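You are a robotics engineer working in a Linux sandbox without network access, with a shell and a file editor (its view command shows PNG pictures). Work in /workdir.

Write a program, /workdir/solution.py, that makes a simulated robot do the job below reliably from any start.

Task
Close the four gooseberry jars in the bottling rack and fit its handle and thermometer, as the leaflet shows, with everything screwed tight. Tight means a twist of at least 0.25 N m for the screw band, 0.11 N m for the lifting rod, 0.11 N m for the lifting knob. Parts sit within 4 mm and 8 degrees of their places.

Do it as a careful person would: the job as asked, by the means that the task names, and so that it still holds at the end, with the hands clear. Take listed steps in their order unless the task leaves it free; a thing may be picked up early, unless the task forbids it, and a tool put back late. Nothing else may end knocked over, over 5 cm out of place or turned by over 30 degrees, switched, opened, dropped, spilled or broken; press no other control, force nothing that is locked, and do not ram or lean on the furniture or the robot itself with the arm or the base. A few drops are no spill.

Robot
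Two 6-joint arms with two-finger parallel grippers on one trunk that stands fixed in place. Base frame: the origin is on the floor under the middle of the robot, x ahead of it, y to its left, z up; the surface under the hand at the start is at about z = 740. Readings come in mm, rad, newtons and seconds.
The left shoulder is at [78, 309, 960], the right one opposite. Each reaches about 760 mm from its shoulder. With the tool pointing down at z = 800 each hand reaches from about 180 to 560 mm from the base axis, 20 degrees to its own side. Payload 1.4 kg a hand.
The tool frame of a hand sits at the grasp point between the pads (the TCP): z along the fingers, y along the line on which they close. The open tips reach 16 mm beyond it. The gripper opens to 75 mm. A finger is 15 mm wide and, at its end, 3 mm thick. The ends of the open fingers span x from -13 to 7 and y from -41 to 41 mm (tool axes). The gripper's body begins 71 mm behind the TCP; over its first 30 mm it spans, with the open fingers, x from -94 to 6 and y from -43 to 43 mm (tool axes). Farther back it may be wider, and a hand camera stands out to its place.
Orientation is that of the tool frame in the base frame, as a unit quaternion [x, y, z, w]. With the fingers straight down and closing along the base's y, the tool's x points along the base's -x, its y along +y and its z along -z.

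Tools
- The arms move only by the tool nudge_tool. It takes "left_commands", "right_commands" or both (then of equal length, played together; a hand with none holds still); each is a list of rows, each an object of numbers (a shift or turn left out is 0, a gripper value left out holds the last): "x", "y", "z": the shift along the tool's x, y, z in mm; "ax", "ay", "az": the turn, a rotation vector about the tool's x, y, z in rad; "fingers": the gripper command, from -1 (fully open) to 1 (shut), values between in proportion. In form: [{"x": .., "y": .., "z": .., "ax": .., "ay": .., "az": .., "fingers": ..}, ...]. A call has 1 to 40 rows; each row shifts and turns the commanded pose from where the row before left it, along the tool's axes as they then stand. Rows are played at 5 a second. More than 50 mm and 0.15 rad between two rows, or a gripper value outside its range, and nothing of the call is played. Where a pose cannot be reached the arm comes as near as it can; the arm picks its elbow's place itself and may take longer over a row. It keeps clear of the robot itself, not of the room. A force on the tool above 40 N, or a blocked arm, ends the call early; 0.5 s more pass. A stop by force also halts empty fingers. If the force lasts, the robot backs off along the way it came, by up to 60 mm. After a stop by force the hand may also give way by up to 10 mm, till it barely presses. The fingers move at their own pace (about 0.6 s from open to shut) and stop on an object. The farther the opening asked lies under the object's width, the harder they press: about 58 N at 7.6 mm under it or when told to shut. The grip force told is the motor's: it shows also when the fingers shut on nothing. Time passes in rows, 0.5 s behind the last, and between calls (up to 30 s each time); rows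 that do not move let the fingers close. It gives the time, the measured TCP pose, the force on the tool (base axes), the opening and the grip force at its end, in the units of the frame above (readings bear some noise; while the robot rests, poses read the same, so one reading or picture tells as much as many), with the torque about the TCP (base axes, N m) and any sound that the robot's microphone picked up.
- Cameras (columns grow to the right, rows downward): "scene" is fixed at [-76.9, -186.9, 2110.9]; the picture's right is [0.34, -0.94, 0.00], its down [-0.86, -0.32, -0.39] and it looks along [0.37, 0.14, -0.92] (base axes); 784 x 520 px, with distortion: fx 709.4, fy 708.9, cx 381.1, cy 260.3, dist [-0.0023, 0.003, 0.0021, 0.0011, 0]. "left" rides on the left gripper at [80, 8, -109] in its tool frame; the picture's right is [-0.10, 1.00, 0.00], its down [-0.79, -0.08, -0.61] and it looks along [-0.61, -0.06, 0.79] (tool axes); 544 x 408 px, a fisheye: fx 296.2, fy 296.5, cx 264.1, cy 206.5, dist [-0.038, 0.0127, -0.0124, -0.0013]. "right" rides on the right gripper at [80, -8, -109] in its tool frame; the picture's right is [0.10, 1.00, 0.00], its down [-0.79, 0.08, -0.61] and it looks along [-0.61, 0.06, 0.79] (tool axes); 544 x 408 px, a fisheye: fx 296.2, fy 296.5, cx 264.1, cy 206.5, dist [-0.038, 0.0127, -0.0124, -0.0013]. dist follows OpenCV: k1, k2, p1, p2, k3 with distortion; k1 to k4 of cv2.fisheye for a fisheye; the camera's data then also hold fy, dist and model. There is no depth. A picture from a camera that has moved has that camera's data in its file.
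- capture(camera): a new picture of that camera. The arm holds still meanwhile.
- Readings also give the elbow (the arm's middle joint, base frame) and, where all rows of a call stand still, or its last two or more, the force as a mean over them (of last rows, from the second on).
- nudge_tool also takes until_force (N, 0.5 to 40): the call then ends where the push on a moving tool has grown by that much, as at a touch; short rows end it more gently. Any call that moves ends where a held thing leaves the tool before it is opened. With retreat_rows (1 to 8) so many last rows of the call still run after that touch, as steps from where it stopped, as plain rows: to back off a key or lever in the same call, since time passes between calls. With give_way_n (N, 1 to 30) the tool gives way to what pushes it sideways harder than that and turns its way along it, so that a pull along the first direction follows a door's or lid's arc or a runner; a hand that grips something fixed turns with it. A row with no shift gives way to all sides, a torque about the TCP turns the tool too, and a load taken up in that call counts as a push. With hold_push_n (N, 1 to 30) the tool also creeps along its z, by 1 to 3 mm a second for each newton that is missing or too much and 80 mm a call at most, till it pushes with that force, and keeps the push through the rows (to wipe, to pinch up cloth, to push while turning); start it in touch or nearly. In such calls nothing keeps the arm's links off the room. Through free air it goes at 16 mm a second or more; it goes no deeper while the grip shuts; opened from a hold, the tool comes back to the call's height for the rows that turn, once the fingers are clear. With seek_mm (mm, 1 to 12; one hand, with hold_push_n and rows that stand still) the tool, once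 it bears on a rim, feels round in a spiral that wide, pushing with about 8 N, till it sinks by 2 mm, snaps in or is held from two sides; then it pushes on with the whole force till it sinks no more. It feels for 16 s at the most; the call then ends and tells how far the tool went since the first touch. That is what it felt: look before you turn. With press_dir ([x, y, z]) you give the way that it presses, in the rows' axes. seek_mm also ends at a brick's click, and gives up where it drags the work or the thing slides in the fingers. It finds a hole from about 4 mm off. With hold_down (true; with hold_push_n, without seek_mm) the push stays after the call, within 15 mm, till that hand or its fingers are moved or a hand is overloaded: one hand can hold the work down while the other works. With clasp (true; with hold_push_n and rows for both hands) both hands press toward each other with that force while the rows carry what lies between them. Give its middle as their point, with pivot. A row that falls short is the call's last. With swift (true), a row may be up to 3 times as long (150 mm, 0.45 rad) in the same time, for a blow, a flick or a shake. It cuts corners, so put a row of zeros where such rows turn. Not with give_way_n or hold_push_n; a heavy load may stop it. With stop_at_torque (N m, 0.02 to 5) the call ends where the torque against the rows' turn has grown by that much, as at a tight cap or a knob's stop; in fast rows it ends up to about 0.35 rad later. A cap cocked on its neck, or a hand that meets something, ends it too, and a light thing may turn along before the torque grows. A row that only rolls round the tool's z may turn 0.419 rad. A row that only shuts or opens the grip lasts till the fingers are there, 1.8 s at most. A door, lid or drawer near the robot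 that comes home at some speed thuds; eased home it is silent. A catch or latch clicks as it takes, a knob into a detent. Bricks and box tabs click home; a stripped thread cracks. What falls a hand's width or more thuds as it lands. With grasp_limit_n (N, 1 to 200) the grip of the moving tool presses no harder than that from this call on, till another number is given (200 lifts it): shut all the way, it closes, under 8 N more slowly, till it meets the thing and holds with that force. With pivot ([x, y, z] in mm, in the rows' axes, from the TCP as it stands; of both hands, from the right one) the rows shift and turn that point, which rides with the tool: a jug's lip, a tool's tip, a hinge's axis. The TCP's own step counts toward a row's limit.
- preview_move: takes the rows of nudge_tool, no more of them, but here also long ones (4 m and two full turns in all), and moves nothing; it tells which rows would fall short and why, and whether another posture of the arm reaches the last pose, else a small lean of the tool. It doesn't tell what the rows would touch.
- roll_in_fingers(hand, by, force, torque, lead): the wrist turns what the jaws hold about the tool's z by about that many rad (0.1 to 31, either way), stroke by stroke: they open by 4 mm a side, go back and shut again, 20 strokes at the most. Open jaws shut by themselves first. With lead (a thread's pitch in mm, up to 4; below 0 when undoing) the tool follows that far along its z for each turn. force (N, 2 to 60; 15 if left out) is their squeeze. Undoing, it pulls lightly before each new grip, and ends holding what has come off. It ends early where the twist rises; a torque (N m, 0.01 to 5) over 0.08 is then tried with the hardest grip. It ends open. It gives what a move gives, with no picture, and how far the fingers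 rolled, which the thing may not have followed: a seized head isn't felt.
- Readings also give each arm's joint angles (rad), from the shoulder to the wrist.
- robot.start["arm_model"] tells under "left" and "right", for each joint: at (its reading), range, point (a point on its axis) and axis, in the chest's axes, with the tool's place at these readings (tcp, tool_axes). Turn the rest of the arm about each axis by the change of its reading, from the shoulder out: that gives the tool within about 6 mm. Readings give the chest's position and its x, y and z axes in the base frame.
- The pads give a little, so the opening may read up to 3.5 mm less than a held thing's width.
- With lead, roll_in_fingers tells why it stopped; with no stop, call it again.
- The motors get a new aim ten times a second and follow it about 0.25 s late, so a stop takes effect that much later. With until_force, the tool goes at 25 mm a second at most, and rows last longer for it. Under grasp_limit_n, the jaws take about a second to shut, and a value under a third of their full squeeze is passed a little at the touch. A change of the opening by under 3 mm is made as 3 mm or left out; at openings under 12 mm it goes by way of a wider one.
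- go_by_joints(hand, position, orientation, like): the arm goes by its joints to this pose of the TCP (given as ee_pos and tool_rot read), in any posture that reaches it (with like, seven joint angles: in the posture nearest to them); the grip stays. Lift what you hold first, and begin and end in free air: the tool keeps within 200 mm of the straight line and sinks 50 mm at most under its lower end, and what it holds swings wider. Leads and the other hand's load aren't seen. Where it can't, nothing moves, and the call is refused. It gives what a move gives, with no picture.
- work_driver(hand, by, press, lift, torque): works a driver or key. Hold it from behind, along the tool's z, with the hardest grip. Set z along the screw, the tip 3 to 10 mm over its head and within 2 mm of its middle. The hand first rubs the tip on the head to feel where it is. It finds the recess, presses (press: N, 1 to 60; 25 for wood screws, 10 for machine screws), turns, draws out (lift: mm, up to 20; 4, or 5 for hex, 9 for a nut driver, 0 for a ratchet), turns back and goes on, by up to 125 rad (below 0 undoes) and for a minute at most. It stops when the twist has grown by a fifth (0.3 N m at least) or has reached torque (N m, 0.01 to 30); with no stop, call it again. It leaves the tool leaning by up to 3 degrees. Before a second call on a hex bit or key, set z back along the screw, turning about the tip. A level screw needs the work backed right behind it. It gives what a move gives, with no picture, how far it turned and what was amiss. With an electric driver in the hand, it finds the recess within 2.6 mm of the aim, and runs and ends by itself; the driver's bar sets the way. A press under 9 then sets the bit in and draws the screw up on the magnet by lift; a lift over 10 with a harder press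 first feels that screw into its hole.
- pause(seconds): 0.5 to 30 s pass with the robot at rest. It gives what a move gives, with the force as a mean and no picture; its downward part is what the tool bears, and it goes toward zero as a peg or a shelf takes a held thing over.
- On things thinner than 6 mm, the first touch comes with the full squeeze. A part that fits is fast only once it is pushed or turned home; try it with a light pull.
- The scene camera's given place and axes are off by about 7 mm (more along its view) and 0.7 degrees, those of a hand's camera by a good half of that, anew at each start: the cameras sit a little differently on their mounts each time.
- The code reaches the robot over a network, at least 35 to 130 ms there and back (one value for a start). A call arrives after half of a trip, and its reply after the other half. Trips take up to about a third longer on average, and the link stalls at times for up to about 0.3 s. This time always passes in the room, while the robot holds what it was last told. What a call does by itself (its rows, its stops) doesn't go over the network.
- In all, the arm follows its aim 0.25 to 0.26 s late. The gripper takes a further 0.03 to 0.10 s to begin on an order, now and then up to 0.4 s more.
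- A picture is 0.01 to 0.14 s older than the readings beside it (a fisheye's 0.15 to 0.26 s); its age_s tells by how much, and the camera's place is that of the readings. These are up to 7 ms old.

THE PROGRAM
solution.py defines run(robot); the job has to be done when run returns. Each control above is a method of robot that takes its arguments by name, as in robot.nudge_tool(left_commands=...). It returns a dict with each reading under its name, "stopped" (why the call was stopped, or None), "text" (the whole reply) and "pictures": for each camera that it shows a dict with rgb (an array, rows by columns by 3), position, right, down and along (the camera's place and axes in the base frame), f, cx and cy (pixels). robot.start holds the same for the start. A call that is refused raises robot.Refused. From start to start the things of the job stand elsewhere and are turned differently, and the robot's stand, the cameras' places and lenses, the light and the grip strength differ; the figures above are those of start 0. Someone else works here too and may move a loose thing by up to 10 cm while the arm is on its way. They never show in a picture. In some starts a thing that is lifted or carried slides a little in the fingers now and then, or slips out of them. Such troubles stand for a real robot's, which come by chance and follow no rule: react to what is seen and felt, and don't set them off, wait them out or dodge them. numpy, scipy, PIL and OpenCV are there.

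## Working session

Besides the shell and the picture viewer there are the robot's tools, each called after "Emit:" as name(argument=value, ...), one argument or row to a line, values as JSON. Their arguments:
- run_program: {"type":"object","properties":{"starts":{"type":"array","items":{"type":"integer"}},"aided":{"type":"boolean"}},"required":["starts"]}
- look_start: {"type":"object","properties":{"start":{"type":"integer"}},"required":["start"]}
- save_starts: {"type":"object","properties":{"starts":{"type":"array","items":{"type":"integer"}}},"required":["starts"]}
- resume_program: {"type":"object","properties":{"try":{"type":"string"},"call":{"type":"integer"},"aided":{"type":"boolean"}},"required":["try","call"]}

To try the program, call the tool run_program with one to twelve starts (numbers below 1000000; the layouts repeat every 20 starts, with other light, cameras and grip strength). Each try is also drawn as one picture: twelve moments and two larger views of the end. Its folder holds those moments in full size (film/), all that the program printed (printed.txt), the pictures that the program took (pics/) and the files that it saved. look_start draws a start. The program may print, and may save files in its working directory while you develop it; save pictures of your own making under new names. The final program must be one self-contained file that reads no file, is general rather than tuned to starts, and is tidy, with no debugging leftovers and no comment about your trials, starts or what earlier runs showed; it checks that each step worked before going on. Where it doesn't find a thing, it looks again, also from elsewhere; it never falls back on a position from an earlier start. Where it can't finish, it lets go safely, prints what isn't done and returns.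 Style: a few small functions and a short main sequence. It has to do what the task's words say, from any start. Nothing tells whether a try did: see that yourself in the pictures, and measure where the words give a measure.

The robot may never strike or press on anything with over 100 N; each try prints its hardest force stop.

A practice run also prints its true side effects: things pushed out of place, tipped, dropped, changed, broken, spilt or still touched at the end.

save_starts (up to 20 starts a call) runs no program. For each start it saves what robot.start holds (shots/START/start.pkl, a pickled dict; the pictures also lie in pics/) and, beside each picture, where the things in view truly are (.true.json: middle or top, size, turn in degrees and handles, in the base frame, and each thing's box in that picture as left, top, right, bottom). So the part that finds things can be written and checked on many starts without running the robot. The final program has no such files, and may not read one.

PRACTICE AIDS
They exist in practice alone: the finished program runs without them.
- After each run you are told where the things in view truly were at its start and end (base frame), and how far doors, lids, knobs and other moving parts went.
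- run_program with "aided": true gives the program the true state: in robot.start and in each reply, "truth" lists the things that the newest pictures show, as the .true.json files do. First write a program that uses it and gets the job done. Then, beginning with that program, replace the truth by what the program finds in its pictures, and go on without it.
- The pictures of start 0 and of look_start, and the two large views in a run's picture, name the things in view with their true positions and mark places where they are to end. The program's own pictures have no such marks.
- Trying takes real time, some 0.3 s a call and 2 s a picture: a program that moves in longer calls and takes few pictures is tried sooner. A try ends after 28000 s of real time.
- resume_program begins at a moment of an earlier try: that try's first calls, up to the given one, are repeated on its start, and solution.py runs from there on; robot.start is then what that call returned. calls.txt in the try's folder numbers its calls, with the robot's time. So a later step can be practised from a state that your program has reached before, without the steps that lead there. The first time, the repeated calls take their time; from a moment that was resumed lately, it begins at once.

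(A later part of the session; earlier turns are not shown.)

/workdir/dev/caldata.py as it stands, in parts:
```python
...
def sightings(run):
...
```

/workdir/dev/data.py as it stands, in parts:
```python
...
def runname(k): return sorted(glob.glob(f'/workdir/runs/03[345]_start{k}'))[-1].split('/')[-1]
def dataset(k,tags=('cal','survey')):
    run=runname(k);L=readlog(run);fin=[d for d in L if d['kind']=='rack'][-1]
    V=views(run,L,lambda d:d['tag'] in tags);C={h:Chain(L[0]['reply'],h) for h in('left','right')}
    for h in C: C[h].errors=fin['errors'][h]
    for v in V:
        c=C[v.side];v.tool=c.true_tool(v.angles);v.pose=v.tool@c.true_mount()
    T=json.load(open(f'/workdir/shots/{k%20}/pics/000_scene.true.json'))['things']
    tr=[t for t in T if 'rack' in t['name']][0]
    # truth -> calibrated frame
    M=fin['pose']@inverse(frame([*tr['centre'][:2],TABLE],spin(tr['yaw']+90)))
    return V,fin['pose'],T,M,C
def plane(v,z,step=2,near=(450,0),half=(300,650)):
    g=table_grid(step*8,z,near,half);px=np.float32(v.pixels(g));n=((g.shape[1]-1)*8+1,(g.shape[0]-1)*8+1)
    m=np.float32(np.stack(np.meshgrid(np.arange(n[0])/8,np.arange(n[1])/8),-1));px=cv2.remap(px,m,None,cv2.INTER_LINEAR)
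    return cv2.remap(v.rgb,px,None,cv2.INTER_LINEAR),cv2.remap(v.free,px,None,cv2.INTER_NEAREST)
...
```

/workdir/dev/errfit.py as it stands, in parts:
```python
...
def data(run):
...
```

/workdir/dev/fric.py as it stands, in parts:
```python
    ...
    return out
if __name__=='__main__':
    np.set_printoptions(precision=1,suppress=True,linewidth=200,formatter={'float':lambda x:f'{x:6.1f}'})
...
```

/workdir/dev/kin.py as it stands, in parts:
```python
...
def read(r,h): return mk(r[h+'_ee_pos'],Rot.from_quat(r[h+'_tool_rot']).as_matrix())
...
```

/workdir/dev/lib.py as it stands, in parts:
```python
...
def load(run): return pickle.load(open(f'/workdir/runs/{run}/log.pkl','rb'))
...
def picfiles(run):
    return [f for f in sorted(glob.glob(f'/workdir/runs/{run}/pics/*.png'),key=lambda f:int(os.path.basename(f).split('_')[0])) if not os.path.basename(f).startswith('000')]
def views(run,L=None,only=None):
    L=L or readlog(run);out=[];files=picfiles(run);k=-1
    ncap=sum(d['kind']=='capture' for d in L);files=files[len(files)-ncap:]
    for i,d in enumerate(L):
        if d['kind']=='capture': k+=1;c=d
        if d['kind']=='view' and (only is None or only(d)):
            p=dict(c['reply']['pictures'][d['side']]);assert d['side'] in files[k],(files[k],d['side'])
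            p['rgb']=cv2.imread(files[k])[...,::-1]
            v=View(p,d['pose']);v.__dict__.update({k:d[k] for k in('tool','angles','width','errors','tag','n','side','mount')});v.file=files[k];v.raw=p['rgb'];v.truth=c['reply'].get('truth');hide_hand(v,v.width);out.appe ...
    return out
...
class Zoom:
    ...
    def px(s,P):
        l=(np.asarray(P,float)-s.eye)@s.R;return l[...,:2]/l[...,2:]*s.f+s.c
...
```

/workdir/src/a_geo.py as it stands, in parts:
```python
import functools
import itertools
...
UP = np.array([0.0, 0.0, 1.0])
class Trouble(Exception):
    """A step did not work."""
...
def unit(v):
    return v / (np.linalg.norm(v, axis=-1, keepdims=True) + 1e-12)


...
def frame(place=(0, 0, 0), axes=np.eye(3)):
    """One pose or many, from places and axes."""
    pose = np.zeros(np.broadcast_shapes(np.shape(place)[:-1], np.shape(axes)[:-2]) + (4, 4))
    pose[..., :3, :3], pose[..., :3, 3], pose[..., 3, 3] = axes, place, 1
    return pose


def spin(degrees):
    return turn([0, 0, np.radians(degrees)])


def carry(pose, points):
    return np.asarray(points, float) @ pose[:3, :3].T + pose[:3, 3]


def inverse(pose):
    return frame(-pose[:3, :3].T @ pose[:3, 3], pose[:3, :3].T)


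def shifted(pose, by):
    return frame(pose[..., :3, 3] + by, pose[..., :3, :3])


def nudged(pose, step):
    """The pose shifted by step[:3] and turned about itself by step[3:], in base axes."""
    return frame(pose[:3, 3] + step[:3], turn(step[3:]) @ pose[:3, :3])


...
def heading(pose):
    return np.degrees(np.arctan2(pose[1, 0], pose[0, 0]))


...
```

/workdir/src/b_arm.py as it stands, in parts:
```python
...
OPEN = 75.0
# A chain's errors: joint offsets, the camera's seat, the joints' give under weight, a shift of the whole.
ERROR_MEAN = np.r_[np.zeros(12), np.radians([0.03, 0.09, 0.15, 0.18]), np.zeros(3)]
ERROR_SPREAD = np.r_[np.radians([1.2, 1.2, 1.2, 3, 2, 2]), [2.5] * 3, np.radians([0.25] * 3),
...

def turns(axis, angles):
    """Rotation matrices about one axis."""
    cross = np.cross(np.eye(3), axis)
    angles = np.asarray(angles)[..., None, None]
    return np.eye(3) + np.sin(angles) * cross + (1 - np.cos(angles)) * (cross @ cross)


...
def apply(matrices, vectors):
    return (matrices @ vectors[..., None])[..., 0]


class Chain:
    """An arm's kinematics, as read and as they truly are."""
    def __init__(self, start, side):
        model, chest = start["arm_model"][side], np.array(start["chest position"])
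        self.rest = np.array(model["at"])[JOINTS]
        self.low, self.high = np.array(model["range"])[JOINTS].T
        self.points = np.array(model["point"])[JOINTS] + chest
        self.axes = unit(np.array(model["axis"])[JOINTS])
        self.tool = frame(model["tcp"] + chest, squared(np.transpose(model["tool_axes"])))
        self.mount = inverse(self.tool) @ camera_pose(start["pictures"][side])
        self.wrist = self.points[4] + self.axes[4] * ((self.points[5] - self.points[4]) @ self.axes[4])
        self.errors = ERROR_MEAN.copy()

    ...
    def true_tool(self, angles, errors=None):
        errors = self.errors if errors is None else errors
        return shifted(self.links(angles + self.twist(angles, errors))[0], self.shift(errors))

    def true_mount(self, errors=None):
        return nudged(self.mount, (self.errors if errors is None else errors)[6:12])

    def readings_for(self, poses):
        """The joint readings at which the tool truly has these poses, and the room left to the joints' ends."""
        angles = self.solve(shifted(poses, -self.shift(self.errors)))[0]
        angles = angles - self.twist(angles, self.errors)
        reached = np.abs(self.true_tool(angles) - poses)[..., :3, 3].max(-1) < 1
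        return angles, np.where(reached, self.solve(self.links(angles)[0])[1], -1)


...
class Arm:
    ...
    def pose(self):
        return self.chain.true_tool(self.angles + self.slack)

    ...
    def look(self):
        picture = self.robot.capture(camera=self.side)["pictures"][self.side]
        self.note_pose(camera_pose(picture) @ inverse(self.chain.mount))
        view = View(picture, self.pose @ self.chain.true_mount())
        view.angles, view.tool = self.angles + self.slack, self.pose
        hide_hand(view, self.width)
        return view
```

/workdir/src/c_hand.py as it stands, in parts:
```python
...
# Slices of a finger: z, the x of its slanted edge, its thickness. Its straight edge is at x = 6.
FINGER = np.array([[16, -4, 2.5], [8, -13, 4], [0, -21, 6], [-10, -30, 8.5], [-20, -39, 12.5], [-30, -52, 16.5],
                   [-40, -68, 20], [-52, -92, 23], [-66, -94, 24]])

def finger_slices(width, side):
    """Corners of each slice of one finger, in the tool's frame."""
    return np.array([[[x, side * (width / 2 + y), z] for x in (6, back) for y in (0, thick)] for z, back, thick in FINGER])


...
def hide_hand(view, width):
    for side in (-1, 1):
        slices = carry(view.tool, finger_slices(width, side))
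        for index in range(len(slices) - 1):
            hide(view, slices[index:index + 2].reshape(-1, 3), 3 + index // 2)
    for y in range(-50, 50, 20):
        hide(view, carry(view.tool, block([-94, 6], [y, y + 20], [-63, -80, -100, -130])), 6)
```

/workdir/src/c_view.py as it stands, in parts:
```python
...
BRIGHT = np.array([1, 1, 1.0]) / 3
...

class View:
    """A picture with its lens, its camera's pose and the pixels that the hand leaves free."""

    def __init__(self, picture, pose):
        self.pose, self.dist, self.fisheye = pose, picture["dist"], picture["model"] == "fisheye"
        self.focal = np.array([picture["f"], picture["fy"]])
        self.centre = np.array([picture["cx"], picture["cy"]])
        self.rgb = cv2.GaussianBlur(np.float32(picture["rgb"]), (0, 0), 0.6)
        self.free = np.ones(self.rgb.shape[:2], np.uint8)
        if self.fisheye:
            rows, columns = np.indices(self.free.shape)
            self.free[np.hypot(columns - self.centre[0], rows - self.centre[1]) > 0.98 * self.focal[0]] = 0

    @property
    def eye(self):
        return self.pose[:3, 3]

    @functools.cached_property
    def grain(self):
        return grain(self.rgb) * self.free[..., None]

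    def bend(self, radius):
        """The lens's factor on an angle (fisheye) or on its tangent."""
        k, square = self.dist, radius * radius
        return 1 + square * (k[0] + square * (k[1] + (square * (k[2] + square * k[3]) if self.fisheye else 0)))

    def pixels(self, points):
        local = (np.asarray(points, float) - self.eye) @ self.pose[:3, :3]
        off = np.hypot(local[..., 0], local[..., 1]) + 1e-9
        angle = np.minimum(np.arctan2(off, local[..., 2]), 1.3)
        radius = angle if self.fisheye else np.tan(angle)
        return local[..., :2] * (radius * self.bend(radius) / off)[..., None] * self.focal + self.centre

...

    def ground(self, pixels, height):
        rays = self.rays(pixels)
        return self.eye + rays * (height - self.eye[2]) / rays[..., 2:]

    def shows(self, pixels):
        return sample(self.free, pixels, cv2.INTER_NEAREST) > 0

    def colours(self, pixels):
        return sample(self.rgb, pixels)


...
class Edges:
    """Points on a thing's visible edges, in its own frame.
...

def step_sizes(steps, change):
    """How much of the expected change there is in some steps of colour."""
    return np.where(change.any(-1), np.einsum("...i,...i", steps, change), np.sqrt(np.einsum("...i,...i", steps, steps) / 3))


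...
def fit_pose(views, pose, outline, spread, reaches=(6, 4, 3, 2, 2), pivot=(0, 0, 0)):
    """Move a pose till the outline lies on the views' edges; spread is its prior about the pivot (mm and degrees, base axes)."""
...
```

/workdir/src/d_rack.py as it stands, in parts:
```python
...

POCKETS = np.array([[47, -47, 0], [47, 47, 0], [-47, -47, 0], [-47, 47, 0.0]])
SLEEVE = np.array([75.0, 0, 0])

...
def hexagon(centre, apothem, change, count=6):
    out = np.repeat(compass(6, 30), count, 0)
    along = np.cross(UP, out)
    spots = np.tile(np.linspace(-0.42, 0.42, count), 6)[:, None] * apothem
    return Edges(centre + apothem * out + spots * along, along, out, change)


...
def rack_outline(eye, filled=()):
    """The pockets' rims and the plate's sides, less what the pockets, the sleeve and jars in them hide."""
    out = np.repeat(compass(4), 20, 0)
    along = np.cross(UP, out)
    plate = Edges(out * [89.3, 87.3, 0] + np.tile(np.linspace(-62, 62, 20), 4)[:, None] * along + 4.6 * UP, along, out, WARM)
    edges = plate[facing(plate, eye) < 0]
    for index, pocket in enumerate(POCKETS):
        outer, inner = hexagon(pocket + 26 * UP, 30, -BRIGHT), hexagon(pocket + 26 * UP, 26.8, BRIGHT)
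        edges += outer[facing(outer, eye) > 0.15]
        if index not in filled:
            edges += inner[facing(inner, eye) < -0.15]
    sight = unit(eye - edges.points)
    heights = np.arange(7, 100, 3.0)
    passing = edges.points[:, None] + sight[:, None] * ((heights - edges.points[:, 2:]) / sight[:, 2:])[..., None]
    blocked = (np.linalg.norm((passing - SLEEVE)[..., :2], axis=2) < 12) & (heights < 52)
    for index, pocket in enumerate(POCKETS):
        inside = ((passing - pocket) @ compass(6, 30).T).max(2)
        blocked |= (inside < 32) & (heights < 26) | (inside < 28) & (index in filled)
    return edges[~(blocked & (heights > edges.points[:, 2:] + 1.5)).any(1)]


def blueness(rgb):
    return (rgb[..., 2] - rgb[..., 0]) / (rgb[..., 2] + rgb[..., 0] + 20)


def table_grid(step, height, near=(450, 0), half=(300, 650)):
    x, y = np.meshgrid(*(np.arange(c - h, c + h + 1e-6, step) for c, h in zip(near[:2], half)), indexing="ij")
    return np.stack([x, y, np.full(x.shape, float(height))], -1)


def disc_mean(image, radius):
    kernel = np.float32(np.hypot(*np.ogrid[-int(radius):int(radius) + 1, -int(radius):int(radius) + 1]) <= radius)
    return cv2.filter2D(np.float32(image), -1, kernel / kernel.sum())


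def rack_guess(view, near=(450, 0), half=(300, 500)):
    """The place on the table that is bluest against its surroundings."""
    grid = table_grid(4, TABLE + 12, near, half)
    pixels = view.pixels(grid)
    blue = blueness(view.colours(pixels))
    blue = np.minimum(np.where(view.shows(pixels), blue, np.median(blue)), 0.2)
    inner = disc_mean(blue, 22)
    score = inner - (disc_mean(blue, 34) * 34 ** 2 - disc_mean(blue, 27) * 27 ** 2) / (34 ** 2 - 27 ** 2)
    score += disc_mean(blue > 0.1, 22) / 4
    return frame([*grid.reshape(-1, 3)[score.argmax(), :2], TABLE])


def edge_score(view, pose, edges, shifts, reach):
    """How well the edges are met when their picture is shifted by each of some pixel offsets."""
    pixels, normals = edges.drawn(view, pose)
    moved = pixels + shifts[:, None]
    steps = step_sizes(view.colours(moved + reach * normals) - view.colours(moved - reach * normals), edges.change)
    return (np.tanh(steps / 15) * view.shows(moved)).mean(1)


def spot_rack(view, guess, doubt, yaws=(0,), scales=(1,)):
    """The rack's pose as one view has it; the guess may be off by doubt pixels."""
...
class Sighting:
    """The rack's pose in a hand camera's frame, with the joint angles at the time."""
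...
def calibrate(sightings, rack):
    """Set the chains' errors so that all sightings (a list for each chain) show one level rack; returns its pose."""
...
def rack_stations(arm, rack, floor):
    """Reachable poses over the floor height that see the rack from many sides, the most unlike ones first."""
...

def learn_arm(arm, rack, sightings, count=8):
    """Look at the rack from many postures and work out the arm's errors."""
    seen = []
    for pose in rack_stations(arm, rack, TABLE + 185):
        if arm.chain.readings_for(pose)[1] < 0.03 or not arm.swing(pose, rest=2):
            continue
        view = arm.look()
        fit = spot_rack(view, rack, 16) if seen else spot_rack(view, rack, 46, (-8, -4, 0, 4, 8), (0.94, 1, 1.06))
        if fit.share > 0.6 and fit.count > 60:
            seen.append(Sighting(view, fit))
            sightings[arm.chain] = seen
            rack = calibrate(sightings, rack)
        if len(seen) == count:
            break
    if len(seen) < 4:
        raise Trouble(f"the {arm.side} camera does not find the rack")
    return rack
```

View /tmp/m.png

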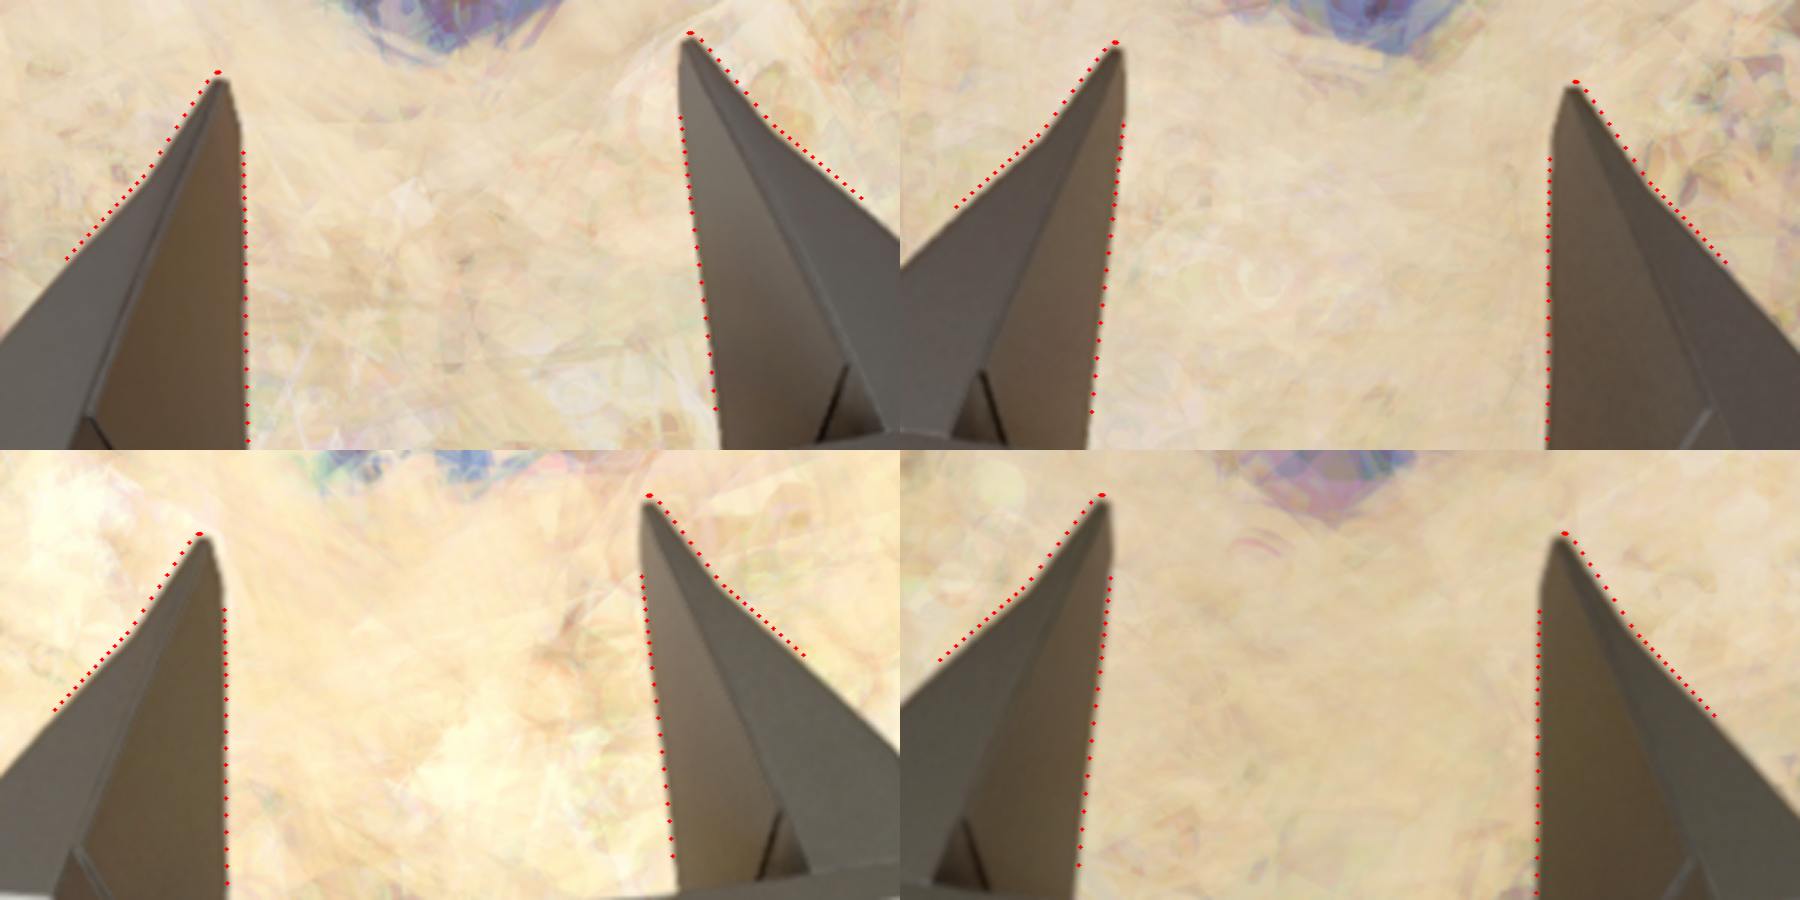

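```bash
cd /workdir && cat > /tmp/fing2.py <<'E'
import sys;sys.path.insert(0,'/workdir/dev')
from data import *
D=pickle.load(open('/tmp/fing.pkl','rb'))
from scipy.ndimage import map_coordinates
def contour(v):
    g=v.rgb.mean(2);k=4;x0,y0=130,145;G=cv2.resize(g[y0:290,x0:410],None,fx=k,fy=k,interpolation=cv2.INTER_CUBIC)
    lo=cv2.erode(G,np.ones((25,25)));hi=cv2.dilate(G,np.ones((25,25)));mid=np.where(hi-lo>50,(lo+hi)/2,(np.percentile(G,15)+np.percentile(G,70))/2)
    m=np.uint8(G<mid);n,lab,st,_=cv2.connectedComponentsWithStats(m);out=[]
    for i in np.argsort(-st[1:,4]*(st[1:,1]+st[1:,3]==m.shape[0]))[:2]+1:
        c=max(cv2.findContours(np.uint8(lab==i),cv2.RETR_EXTERNAL,cv2.CHAIN_APPROX_NONE)[0],key=len)[:,0].astype(float)
        c=(c+.5)/k-.5+[x0,y0];tip=c[c[:,1].argmin()];d=np.linalg.norm(c-tip,axis=1);j=np.arange(len(c))
        out.append(c[((d<14)&(j%2==0))|((d<62)&(j%8==0))])
    return sorted(out,key=lambda c:c[:,0].mean())
Cs=[contour(v) for k,h,v,e in D]
def poly(p,s,w=75):
    zt,t0,t1,z1,t2,x0,x1,z2,x2,xt=p
    return np.array([[6,t2,-45],[6,t1,z1],[xt,t0,zt],[xt,0,zt],[x0,0,z2],[x2,0,-45]])*[1,s,1]+[0,s*w/2,0]
def dist(px,Q):
    a,b=Q[:-1],Q[1:];d=b-a;t=np.clip(((px[:,None]-a)*d).sum(2)/(d*d).sum(1),0,1);r=px[:,None]-a-t[...,None]*d;n=np.linalg.norm(r,axis=2);i=n.argmin(1);j=np.arange(len(px))
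    return n[j,i]*np.sign(r[j,i,0]*d[i,1]-r[j,i,1]*d[i,0])
U=np.array([2.6,2.6,2.6,.004,.004,.004])
def one(p,v,c,d):
    import copy;u=copy.copy(v);u.pose=nudged(v.pose,d*U);out=[]
    for s,cc in zip((-1,1),c):
        P=poly(p,s);P=np.vstack([np.linspace(a,b,6)[:-1] for a,b in zip(P,P[1:])]+[P[-1:]]);out.append(dist(cc,u.pixels(P)))
    return np.concatenate(out)
from scipy.sparse import lil_matrix
p=np.array([16,2,6.5,-8,22,-8,0,14,-55,6.])
def res(x):
    d=x[10:].reshape(-1,6);return np.concatenate([np.r_[one(x[:10],v,c,dd),dd*.5] for (k,h,v,e),c,dd in zip(D,Cs,d)]+[d.mean(0)*100,[x[6],(x[9]-6)*100]])
d0=np.array([least_squares(lambda d:np.r_[one(p,v,c,d),d*[1,1,1,5,5,5]],np.zeros(6)).x for (k,h,v,e),c in zip(D,Cs)])
r=least_squares(res,np.r_[p,(d0-d0.mean(0)).ravel()],max_nfev=14,loss='soft_l1');p=r.x[:10];d=r.x[10:].reshape(-1,6)*U;d[:,3:]*=57.3
print(p,np.std(r.fun),np.median(np.abs(r.fun)));e=np.array([e[6:9] for k,h,v,e in D])
print('std',d.std(0),'vs rack cal',(d[:,:3]-e).mean(0),(d[:,:3]-e).std(0),'left/right mean',d[::2].mean(0),d[1::2].mean(0))
print([round(float(np.std(one(p,v,c,dd))),2) for (k,h,v,e),c,dd in zip(D,Cs,r.x[10:].reshape(-1,6))])
pickle.dump((p,{(k,h):dd for (k,h,v,e),dd in zip(D,d)}),open('/tmp/fingfit.pkl','wb'))
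E
time python /tmp/fing2.py
```

```text
[ 14.74   2.63   7.37 -11.72  21.28  -4.21  -0.    14.89 -59.09   6.  ] 0.32050215543110466 0.1376449296450259
std [2.84 2.59 3.83 0.23 0.31 0.34] vs rack cal [ 0.27 -0.06 -1.19] [0.91 1.21 2.18] left/right mean [-0.31  0.21 -0.13  0.05  0.11 -0.07] [-0.55 -0.79  0.14 -0.05 -0.11  0.08]
[0.21, 0.2, 0.29, 0.19, 0.19, 0.19, 0.19, 0.17, 0.21, 0.17, 0.19, 0.2, 0.22, 0.19, 0.19, 0.17, 0.23, 0.18, 0.18, 0.17, 0.18, 0.18, 0.19, 0.17, 0.28, 0.17, 0.16, 0.19, 0.23, 0.18, 0.2, 0.2, 0.19, 0.21, 0.19, 0.19, 0.19, 0.18]
real	0m48.682s
user	0m48.383s
sys	0m0.284s
```

```bash
cd /workdir && cat > /tmp/ba3.py <<'E'
import sys;sys.path.insert(0,'/workdir/dev')
from data import *
FP,FM=pickle.load(open('/tmp/fingfit.pkl','rb'))
TIP=np.array([3,0,10.])
def solve(k,use,zfix,free=0,fix=(0,0),MEAN=ERROR_MEAN,SPREAD=ERROR_SPREAD):
    S,things,rack,C,T=pickle.load(open(f'/tmp/ba{k}.pkl','rb'));H=list(C)
    R=[s for s in S if s[2]<0];Q=[s for s in S if s[2]>=0]
    seat={h:nudged(C[h].mount,FM[k,h]*[1,1,1,1/57.3,1/57.3,1/57.3]+[0,0,.7,0,0,0]) for h in H}
    WR=np.array([np.linalg.cholesky(np.linalg.inv(np.linalg.inv(s[4]*4+1e-6*np.eye(6))+np.diag(np.r_[[.3]*3,np.radians([.07]*3)]**2))).T for s in R])
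    IQ=np.array([np.linalg.inv(np.linalg.inv(s[4][:3,:3]+1e-4*np.eye(3))+.5**2*np.eye(3)+9*np.outer(*[unit(C[s[0]].true_tool(s[1])[:3,:3]@C[s[0]].true_mount()[:3,:3]@s[3][:3,3])]*2)) for s in Q]);WQ=np.swapaxes(np.linalg.cholesky(IQ),1,2);idx=np.array([s[2] for s in Q])
    def poses(L,err,sc=0):
        out=np.zeros((len(L),4,4));side=np.array([s[0] for s in L]);ang=np.array([s[1] for s in L]);loc=np.array([s[3] for s in L])
        loc[:,:3,3]+=(loc[:,:3,3]+20*loc[:,:3,2])*sc/100
        for h,e in zip(H,err): m=side==h;out[m]=C[h].true_tool(ang[m],e)@C[h].true_mount(e)@loc[m]
        return out
    def places(err):
        P=poses(Q,err)[:,:3,3];A=np.zeros((len(things),3,3))+1e-9*np.eye(3);b=np.zeros((len(things),3));np.add.at(A,idx,IQ);np.add.at(b,idx,apply(IQ,P));return P,np.linalg.solve(A,b[...,None])[...,0]
    ring=np.array([t[0]=='ring' for t in things])
    def res(x):
        sc,dz=x[-2:]*free+fix;x2=x[-2:];x=x[:-2];r=frame([x[0],x[1],TABLE+dz],spin(x[2]));err=MEAN+SPREAD*x[3:].reshape(2,-1);p=poses(R,err,sc)
        st=apply(WR,np.c_[p[:,:3,3]-r[:3,3],Rotation.from_matrix(p[:,:3,:3]@r[:3,:3].T).as_rotvec()]);out=[x2*.01,x[3:],(st/(1+(st**2).sum(1,keepdims=True)/15)**.3).ravel()]
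        res.rack=np.median(np.linalg.norm(st,axis=1))
        for h,e in zip(H,err):
            d=gap(frame(TIP),C[h].true_mount(e)@inverse(seat[h])@frame(TIP));out.append(d/[.3,.3,.3,.004,.004,.003])
        if use:
            P,m=places(err)
            if zfix: m=m.copy();m[ring,2]=762
            st=apply(WQ,P-m[idx]);out.append((st/(1+(st**2).sum(1,keepdims=True)/6)**.3).ravel())
        return np.concatenate(out)
    x=least_squares(res,np.r_[rack[:2,3],heading(rack),np.ravel([(C[h].errors-MEAN)/SPREAD for h in H]),0,0],ftol=1e-4,max_nfev=20).x;x2=x[-2:];x=x[:-2]
    err=MEAN+SPREAD*x[3:].reshape(2,-1);P,m=places(err);st=np.linalg.norm(apply(WQ,P-m[idx]),axis=1)
    ok=np.bincount(idx,minlength=len(things))>2;tr=np.array([t[1] for t in things])[ok];d=m[ok]-tr
    a=np.linalg.lstsq(np.r_[np.c_[np.ones(len(d)),np.zeros(len(d)),-tr[:,1]],np.c_[np.zeros(len(d)),np.ones(len(d)),tr[:,0]]],np.r_[d[:,0],d[:,1]],rcond=None)
    names=np.array([t[0] for t in things])[ok]
    return [res.rack,np.median(st),np.sqrt(a[1][0]/len(d))]+[d[names==n,2].mean() if (names==n).any() else np.nan for n in('ring','lid','band')],err,x2
u=np.r_[[57.3]*6,[1]*3,[57.3]*7,[1]*3]
def run(*opt,**kw):
    A,E,X=zip(*[solve(k,*opt,**kw) for k in range(20) if k!=17]);E=np.vstack(E)
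    print(opt,'rackres,med,xy,z',np.nanmean(A,0),np.nanstd(A,0),'\n mean',E.mean(0)*u,'\n  std',E.std(0)*u,np.mean(X,0),np.std(X,0),flush=True);return E
if __name__=='__main__':
    run(0,0,0);E=run(1,1,1)
    S=ERROR_SPREAD.copy();S[12:16]*=2;M=ERROR_MEAN.copy()
    for it in range(2):
        M[[1,2,12,13,14,15,18]]=E.mean(0)[[1,2,12,13,14,15,18]];E=run(1,1,1,MEAN=M,SPREAD=S)
    S[:3]=np.radians(.6);S[12:16]/=3
    run(0,0,0,(.5,1.8),MEAN=M,SPREAD=S)
E
time python /tmp/ba3.py
```

```text
(0, 0, 0) rackres,med,xy,z [ 4.47  2.62  0.83 -2.85 -4.08 -4.41] [0.81 0.51 0.34 0.5  1.   1.21] 
 mean [ 0.08 -0.88 -0.08  0.81  0.2   0.26 -0.13 -0.45  0.79 -0.11 -0.21 -0.01  0.05  0.1   0.2   0.22  0.   -0.   -2.91] 
  std [0.45 0.5  0.45 2.55 1.32 2.7  2.76 2.5  3.74 0.21 0.24 0.23 0.01 0.02 0.06 0.05 1.03 3.84 1.33] [ 0. -0.] [0. 0.]
(1, 1, 1) rackres,med,xy,z [ 4.9   1.5   0.83  0.01 -0.66 -1.99] [0.8  0.24 0.28 0.11 0.62 1.08] 
 mean [ 0.21 -0.84 -0.48  0.88  0.18  0.4  -0.06 -0.39  0.35 -0.09 -0.17 -0.02  0.07  0.12  0.34  0.3   0.   -0.    0.58] 
  std [0.39 0.39 0.41 2.64 1.31 2.69 2.73 2.48 3.71 0.23 0.25 0.24 0.01 0.01 0.06 0.08 1.2  3.95 1.18] [0.35 2.08] [0.25 0.46]
(1, 1, 1) rackres,med,xy,z [ 4.7   1.43  0.77  0.02 -0.52 -1.69] [0.74 0.24 0.25 0.1  0.59 1.02] 
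 mean [ 0.2  -1.28 -0.23  0.91  0.19  0.41 -0.21 -0.37  0.55 -0.09 -0.14 -0.02  0.08  0.1   0.5   0.59  0.   -0.    0.64] 
  std [0.39 0.38 0.43 2.59 1.31 2.69 2.75 2.47 3.73 0.23 0.25 0.24 0.01 0.04 0.09 0.15 1.19 3.99 1.18] [0.33 1.99] [0.23 0.44]
(1, 1, 1) rackres,med,xy,z [ 4.66  1.41  0.77  0.01 -0.45 -1.56] [0.7  0.23 0.24 0.1  0.6  0.99] 
 mean [ 0.2  -1.41  0.09  0.9   0.19  0.41 -0.25 -0.36  0.62 -0.09 -0.12 -0.02  0.09  0.05  0.59  0.72  0.   -0.    0.66] 
  std [0.39 0.38 0.43 2.57 1.31 2.69 2.75 2.46 3.74 0.23 0.25 0.24 0.01 0.04 0.09 0.15 1.2  4.03 1.19] [0.34 1.95] [0.22 0.44]
(0, 0, 0, (0.5, 1.8)) rackres,med,xy,z [ 4.39  2.22  0.75 -0.35 -1.42 -1.88] [0.85 0.45 0.25 0.49 0.89 0.99] 
 mean [ 0.08 -1.36 -0.03  0.7   0.2   0.26 -0.24 -0.46  0.69 -0.11 -0.1  -0.01  0.08  0.09  0.51  0.6   0.   -0.    0.28] 
  std [0.38 0.35 0.39 2.49 1.31 2.69 2.76 2.5  3.74 0.21 0.23 0.23 0.01 0.01 0.03 0.02 1.42 3.99 1.4 ] [ 0. -0.] [0. 0.]
real	2m5.862s
user	2m5.096s
sys	0m0.100s
```

```bash
cd /workdir
python - <<'E'
s=open('src/b_arm.py').read()
a=s.index("ERROR_MEAN =");b=s.index("def turns(")
s=s[:a]+'''ERROR_MEAN = np.r_[np.radians([0, -1.35, 0, 0, 0, 0]), np.zeros(6), np.radians([0.08, 0.09, 0.52, 0.62]), np.zeros(3)]
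ERROR_SPREAD = np.r_[np.radians([0.6, 0.6, 0.6, 3, 2, 2.7]), [0.3] * 3, np.radians([0.22] * 3),
                     np.radians([0.02, 0.03, 0.06, 0.08]), [6.0] * 3]
TIPS = np.array([3.0, 0, 10])


'''+s[b:]
s=s.replace('''        self.mount = inverse(self.tool)''','''        self.seat = self.mount = inverse(self.tool)''')
s=s.replace('''        return nudged(self.mount, (self.errors if errors is None else errors)[6:12])''','''        return nudged(frame(TIPS), (self.errors if errors is None else errors)[6:12]) @ shifted(self.seat, -TIPS)''')
a=s.index("        view = View(picture")
s=s[:a]+'''        view = View(picture, self.chain, self.angles + self.slack)
        hide_hand(view, self.width)
        return view
'''
open('src/b_arm.py','w').write(s)

s=open('src/c_view.py').read()
a=s.index("class View");b=s.index("    @property\n    def eye")
s=s[:a]+'''class View:
    """A hand camera's picture with its lens, its pose and the pixels that the hand leaves free."""

    def __init__(self, picture, chain, angles):
        self.chain, self.angles, self.dist = chain, angles, picture["dist"]
        self.focal = np.array([picture["f"], picture["fy"]])
        self.centre = np.array([picture["cx"], picture["cy"]])
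        self.rgb = cv2.GaussianBlur(np.float32(picture["rgb"]), (0, 0), 0.6)
        rows, columns = np.indices(self.rgb.shape[:2])
        self.free = np.uint8(np.hypot(columns - self.centre[0], rows - self.centre[1]) < 0.98 * self.focal[0])
        self.place()

    def place(self):
        """Take the pose from the arm's errors as they are known now."""
        self.tool = self.chain.true_tool(self.angles)
        self.pose = self.tool @ self.chain.true_mount()

'''+s[b:]
a=s.index("    def bend(");b=s.index("    def ground(")
s=s[:a]+'''    def bend(self, angle):
        """The fisheye's factor on an angle."""
        return np.polyval([*self.dist[::-1], 1], angle * angle)

    def pixels(self, points):
        local = (np.asarray(points, float) - self.eye) @ self.pose[:3, :3]
        off = np.hypot(local[..., 0], local[..., 1]) + 1e-9
        angle = np.minimum(np.arctan2(off, local[..., 2]), 1.3)
        return local[..., :2] * (angle * self.bend(angle) / off)[..., None] * self.focal + self.centre

    def rays(self, pixels):
        flat = (np.asarray(pixels, float) - self.centre) / self.focal
        angle = seen = np.linalg.norm(flat, axis=-1, keepdims=True)
        for _ in range(8):
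            angle = np.minimum(seen / self.bend(angle), 1.3)
        return np.concatenate([unit(flat) * np.sin(angle), np.cos(angle)], -1) @ self.pose[:3, :3].T

'''+s[b:]
s=s.replace('''def step_sizes(''','''def segment(start, end, across, change, count):
    shares = (np.arange(count)[:, None] + 0.5) / count
    return Edges(start + shares * (end - start), unit(end - start), across, change)


def step_sizes(''')
open('src/c_view.py','w').write(s)

s=open('src/c_hand.py').read()
a=s.index("FINGER = ");b=s.index("def finger_slices")
s=s[:a]+'''FINGER = np.array([[15.5, -4.2, 2.6], [8, -11.5, 4], [0, -19, 5.4], [-11, -29, 7.4], [-20, -37.5, 11.3], [-30, -47, 15.5],
                   [-40, -60, 19.7], [-52, -92, 23], [-66, -94, 24]])


'''+s[b:]
s+='''

def finger_outline(eye):
    """The open fingers' silhouette."""
    corners = np.array([[6, 16, -31.6], [6, 7.4, -11], [6, 2.6, 15.5], [6, 0, 15.5], [-4.2, 0, 15.6], [-46, 0, -30]])
    sides = [(0, 1, 0, 10), (0, 1, 0, 14), (0, 0, 1, 3), (0, -1, 0, 4), (0, -1, 0, 24)]
    edges = [segment(*(corners[i:i + 2] + [0, OPEN / 2, 0]) * mirror, np.multiply(side[:3], mirror), BRIGHT, side[3])
             for mirror in ([1, 1, 1], [1, -1, 1]) for i, side in enumerate(sides)]
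    return sum(edges[1:], edges[0])


def seat_camera(chain, views):
    """Work out how the camera sits on the hand from where the fingers show in all its views."""
    view = copy.copy(views[0])
    view.rgb, view.pose, view.free = np.median([v.rgb for v in views], 0), chain.mount, np.ones_like(view.free)
    shifts = table_grid(2, 0, (0, 0), (24, 24))[..., :2].reshape(-1, 2)
    shift = shifts[edge_score(view, np.eye(4), finger_outline(None), shifts, 2).argmax()]
    start = frame(view.ground(view.pixels(TIPS) + shift, TIPS[2]) - TIPS)
    fit = fit_pose([view], start, finger_outline, [4, 4, 4, 0.3, 0.3, 0.3], (8, 6, 4, 3, 2, 2), pivot=view.eye)
    if fit.share < 0.6:
        raise Trouble("a camera does not see its fingers")
    chain.seat = inverse(fit.pose) @ chain.mount
    return fit
'''
open('src/c_hand.py','w').write(s)

s=open('src/d_rack.py').read()
s=s.replace("POCKETS = np.array([[47, -47, 0], [47, 47, 0], [-47, -47, 0], [-47, 47, 0.0]])","POCKETS = 47.25 * np.array([[1, -1, 0], [1, 1, 0], [-1, -1, 0], [-1, 1, 0]])")
s=s.replace("SLEEVE = np.array([75.0, 0, 0])","SLEEVE = np.array([75.4, 0, 0])\nRIM = 27.9")
s=s.replace("[89.3, 87.3, 0]","[89.75, 87.75, 0]").replace("4.6 * UP","6.3 * UP")
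s=s.replace("hexagon(pocket + 26 * UP, 30, -BRIGHT), hexagon(pocket + 26 * UP, 26.8, BRIGHT)","hexagon(pocket + RIM * UP, 30.15, -BRIGHT), hexagon(pocket + RIM * UP, 26.95, BRIGHT)")
s=s.replace("(heights < 26)","(heights < RIM)").replace("np.arange(7, 100, 3.0)","np.arange(9, 100, 3.0)")
open('src/d_rack.py','w').write(s)

s=open('dev/lib.py').read()
s=s.replace("v=View(p,d['pose']);v.__dict__.update({k:d[k] for k in('tool','angles','width','errors','tag','n','side','mount')})","v=View(p,CH[d['side']],d['angles']);v.__dict__.update({k:d[k] for k in('pose','tool','angles','width','errors','tag','n','side','mount')})")
s=s.replace("out=[];files=picfiles(run);k=-1","out=[];files=picfiles(run);k=-1;CH={h:Chain(L[0]['reply'],h) for h in('left','right')}")
open('dev/lib.py','w').write(s)
E
sed -i 's/^import functools/import copy\nimport functools/' src/a_geo.py
cat > /tmp/a.py <<'E'
import sys;sys.path.insert(0,'/workdir/dev')
from data import *
FP,FM=pickle.load(open('/tmp/fingfit.pkl','rb'))
for k in map(int,sys.argv[1:]):
    V=views(runname(k));out=[]
    for h in('left','right'):
        vs=[v for v in V if v.side==h and v.tag=='survey'];c=vs[0].chain;f=seat_camera(c,vs)
        ref=nudged(c.mount,FM[k,h]*[1,1,1,1/57.3,1/57.3,1/57.3]+[0,0,.7,0,0,0])
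        out.append(f"{f.share:.2f} {carry(c.seat@inverse(ref),TIPS)-TIPS}")
    print(k,*out)
E
python /tmp/a.py 0 2 4 6 8 10 12 14 16 18 >/tmp/o1 & python /tmp/a.py 1 3 5 7 9 11 13 15 19; wait; cat /tmp/o1
```

```text
1 0.76 [-0.2   0.11  0.21] 0.78 [-0.05 -0.08 -0.04]
3 0.75 [-0.08  0.12 -0.12] 0.79 [ 0.01 -0.16 -0.1 ]
5 0.75 [-0.13  0.03  0.  ] 0.76 [ 0.02 -0.01 -0.17]
7 0.79 [-0.05 -0.14  0.  ] 0.75 [ 0.12  0.03 -0.23]
9 0.77 [-0.17  0.03 -0.1 ] 0.77 [-0.03 -0.02 -0.1 ]
11 0.77 [-0.04 -0.1  -0.14] 0.78 [ 0.03  0.05 -0.1 ]
13 0.78 [-0.09 -0.09  0.  ] 0.75 [-0.05  0.04 -0.11]
15 0.79 [-0.16  0.11 -0.04] 0.77 [-0.04 -0.12 -0.05]
19 0.79 [-0.02 -0.11  0.07] 0.80 [-0.03 -0.11 -0.07]
0 0.78 [ 0.02 -0.13 -0.14] 0.79 [-0.11 -0.02  0.09]
2 0.79 [-0.02 -0.14 -0.18] 0.77 [ 0.06 -0.04 -0.19]
4 0.77 [ 0.06  0.01 -0.19] 0.76 [-0.02 -0.05 -0.07]
6 0.78 [ 0.02 -0.01 -0.23] 0.77 [-0.09 -0.06 -0.04]
8 0.75 [-0.04  0.17 -0.19] 0.76 [-0.04  0.07 -0.24]
10 0.71 [ 0.07 -0.03  0.07] 0.77 [ 0.11 -0.02 -0.18]
12 0.77 [-0.23  0.27 -0.11] 0.75 [-0.16 -0.18  0.06]
14 0.82 [-0.11  0.09  0.32] 0.78 [-0.03 -0.07 -0.07]
16 0.76 [-0.11  0.12 -0.04] 0.78 [ 0.08 -0.05 -0.15]
18 0.77 [-0.01  0.   -0.  ] 0.76 [ 0.02  0.01 -0.29]
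```

```bash
cd /workdir && python - <<'E'
s=open('src/d_rack.py').read()
a=s.index("def rack_guess");b=s.index("def edge_score")
s=s[:a]+'''def rack_guess(view):
    """The place on the table that is bluest against its surroundings, and how plainly."""
    grid = table_grid(4, TABLE + 14, (460, 0), (220, 400))
    pixels = view.pixels(grid)
    blue = blueness(view.colours(pixels))
    blue = np.minimum(np.where(view.shows(pixels), blue, np.median(blue[view.shows(pixels)])), 0.2)
    inner = disc_mean(blue, 22)
    score = inner - (disc_mean(blue, 34) * 34 ** 2 - disc_mean(blue, 27) * 27 ** 2) / (34 ** 2 - 27 ** 2)
    score += disc_mean(blue > 0.1, 22) / 4
    return score.max(), frame([*grid.reshape(-1, 3)[score.argmax(), :2], TABLE])


'''+s[b:]
a=s.index("def learn_arm")
s=s[:a]+'''def sight_rack(view, guess, *search):
    """A list with the view's sighting of the rack, if it has a good one."""
    fit = spot_rack(view, guess, *search)
    return [Sighting(view, fit)] if fit.share > 0.6 and fit.count > 60 else []


def first_sighting(views):
    """Find the rack in the views that show most of it."""
    for (_, guess), view in sorted(((rack_guess(view), view) for view in views), key=lambda pair: -pair[0][0]):
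        for seen in sight_rack(view, guess, 30, range(-40, 41, 5), (0.96, 1.04)):
            return seen, view.pose @ seen.local
    raise Trouble("the rack is not to be seen")


def learn_arm(arm, views, sightings):
    """Work out the arm's errors from its views and from looks at the rack in many postures; returns the rack's pose."""
    seat_camera(arm.chain, views)
    for view in views:
        view.place()
    first, rack = first_sighting(views)
    seen = sightings[arm.chain] = [first]
    rack = calibrate(sightings, rack)
    for pose in rack_stations(arm, rack, TABLE + 185):
        if len(seen) < 9 and arm.chain.readings_for(pose)[1] > 0.03 and arm.swing(pose, rest=2):
            views.append(arm.look())
            seen += sight_rack(views[-1], rack, 16 if len(seen) > 2 else 36, (0,) if len(seen) > 2 else (-4, 0, 4))
            rack = calibrate(sightings, rack)
    if len(seen) < 5:
        raise Trouble(f"the {arm.side} camera does not find the rack")
    for view in views:
        view.place()
        if not any(view.angles is s.angles for s in seen) and view.shows(view.pixels(carry(rack, POCKETS))).all():
            seen += sight_rack(view, rack, 8)
    return calibrate(sightings, rack)
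'''
open('src/d_rack.py','w').write(s)
s=open('dev/data.py').read()
a=s.index("def dataset");b=s.index("def plane")
s=s[:a]+'''def dataset(k):
    run=runname(k);V=views(run);C={v.side:v.chain for v in V};cache=f'/workdir/dev/cache/cal{k}.pkl'
    if os.path.exists(cache):
        rack,par=pickle.load(open(cache,'rb'))
        for h in C: C[h].seat,C[h].errors=par[h]
    else:
        S={}
        for h,c in C.items():
            class A:
                chain=c;side=h;todo=[v for v in V if v.side==h and v.tag=='cal']
                def swing(s,*a,**k): return bool(s.todo)
                def look(s): v=s.todo.pop(0);v.place();return v
            rack=learn_arm(A(),[v for v in V if v.side==h and v.tag=='survey'],S)
        print(k,'sightings',[len(s) for s in S.values()]);pickle.dump((rack,{h:(c.seat,c.errors) for h,c in C.items()}),open(cache,'wb'))
    for v in V:
        v.place();v.free=np.uint8(np.hypot(*(np.indices(v.free.shape)[::-1]-v.centre[:,None,None]))<.98*v.focal[0]);hide_hand(v,v.width)
    T=json.load(open(f'/workdir/shots/{k%20}/pics/000_scene.true.json'))['things']
    tr=[t for t in T if 'rack' in t['name']][0]
    M=rack@inverse(frame([*tr['centre'][:2],TABLE],spin(tr['yaw']+90)))
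    return V,rack,T,M,C
'''+s[b:]
open('dev/data.py','w').write(s)
E
mkdir -p dev/cache; cat > /tmp/a.py <<'E'
import sys;sys.path.insert(0,'/workdir/dev')
from data import *
for k in map(int,sys.argv[1:]):
    t=time.time();V,rack,T,M,C=dataset(k);print('  ',rack[:2,3]-T[0]['centre'][:2],round(heading(M),1),round(time.time()-t,1))
E
python /tmp/a.py 0 2 4 6 8 10 12 14 16 18 >/tmp/o1 & python /tmp/a.py 1 3 5 7 9 11 13 15 19; wait; cat /tmp/o1
```

```text
1 sightings [11, 12]
   [ 0.04 -3.89] 0.3 11.0
3 sightings [9, 12]
   [0.35 1.25] -0.4 10.0
5 sightings [10, 13]
   [ 0.12 -0.35] -0.1 9.8
7 sightings [12, 11]
   [-1.07 -2.69] 0.1 9.8
9 sightings [11, 12]
   [-1.59 -1.48] 0.0 9.3
11 sightings [10, 12]
   [0.4  3.92] -0.1 9.4
13 sightings [10, 12]
   [-2.92  7.74] -0.7 9.6
15 sightings [12, 12]
   [-1.54 -0.1 ] 0.4 9.0
19 sightings [12, 11]
   [-0.47 -1.51] -0.0 8.5
0 sightings [11, 12]
   [ 2.57 -4.98] 0.6 10.2
2 sightings [9, 13]
   [0.62 2.45] 0.6 10.8
4 sightings [11, 12]
   [-0.14 -4.41] -0.3 10.4
6 sightings [13, 9]
   [-0.36  4.33] 0.4 8.6
8 sightings [11, 12]
   [-1.02  0.33] -0.1 10.1
10 sightings [11, 11]
   [-2.69  2.17] 0.3 11.1
12 sightings [10, 12]
   [-0.03 -1.55] -0.3 10.3
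14 sightings [9, 13]
   [-0.93 -2.03] -0.2 9.0
16 sightings [9, 13]
   [-1.16  1.86] 0.4 8.9
18 sightings [12, 12]
   [-1.24  1.42] 0.1 9.0
```

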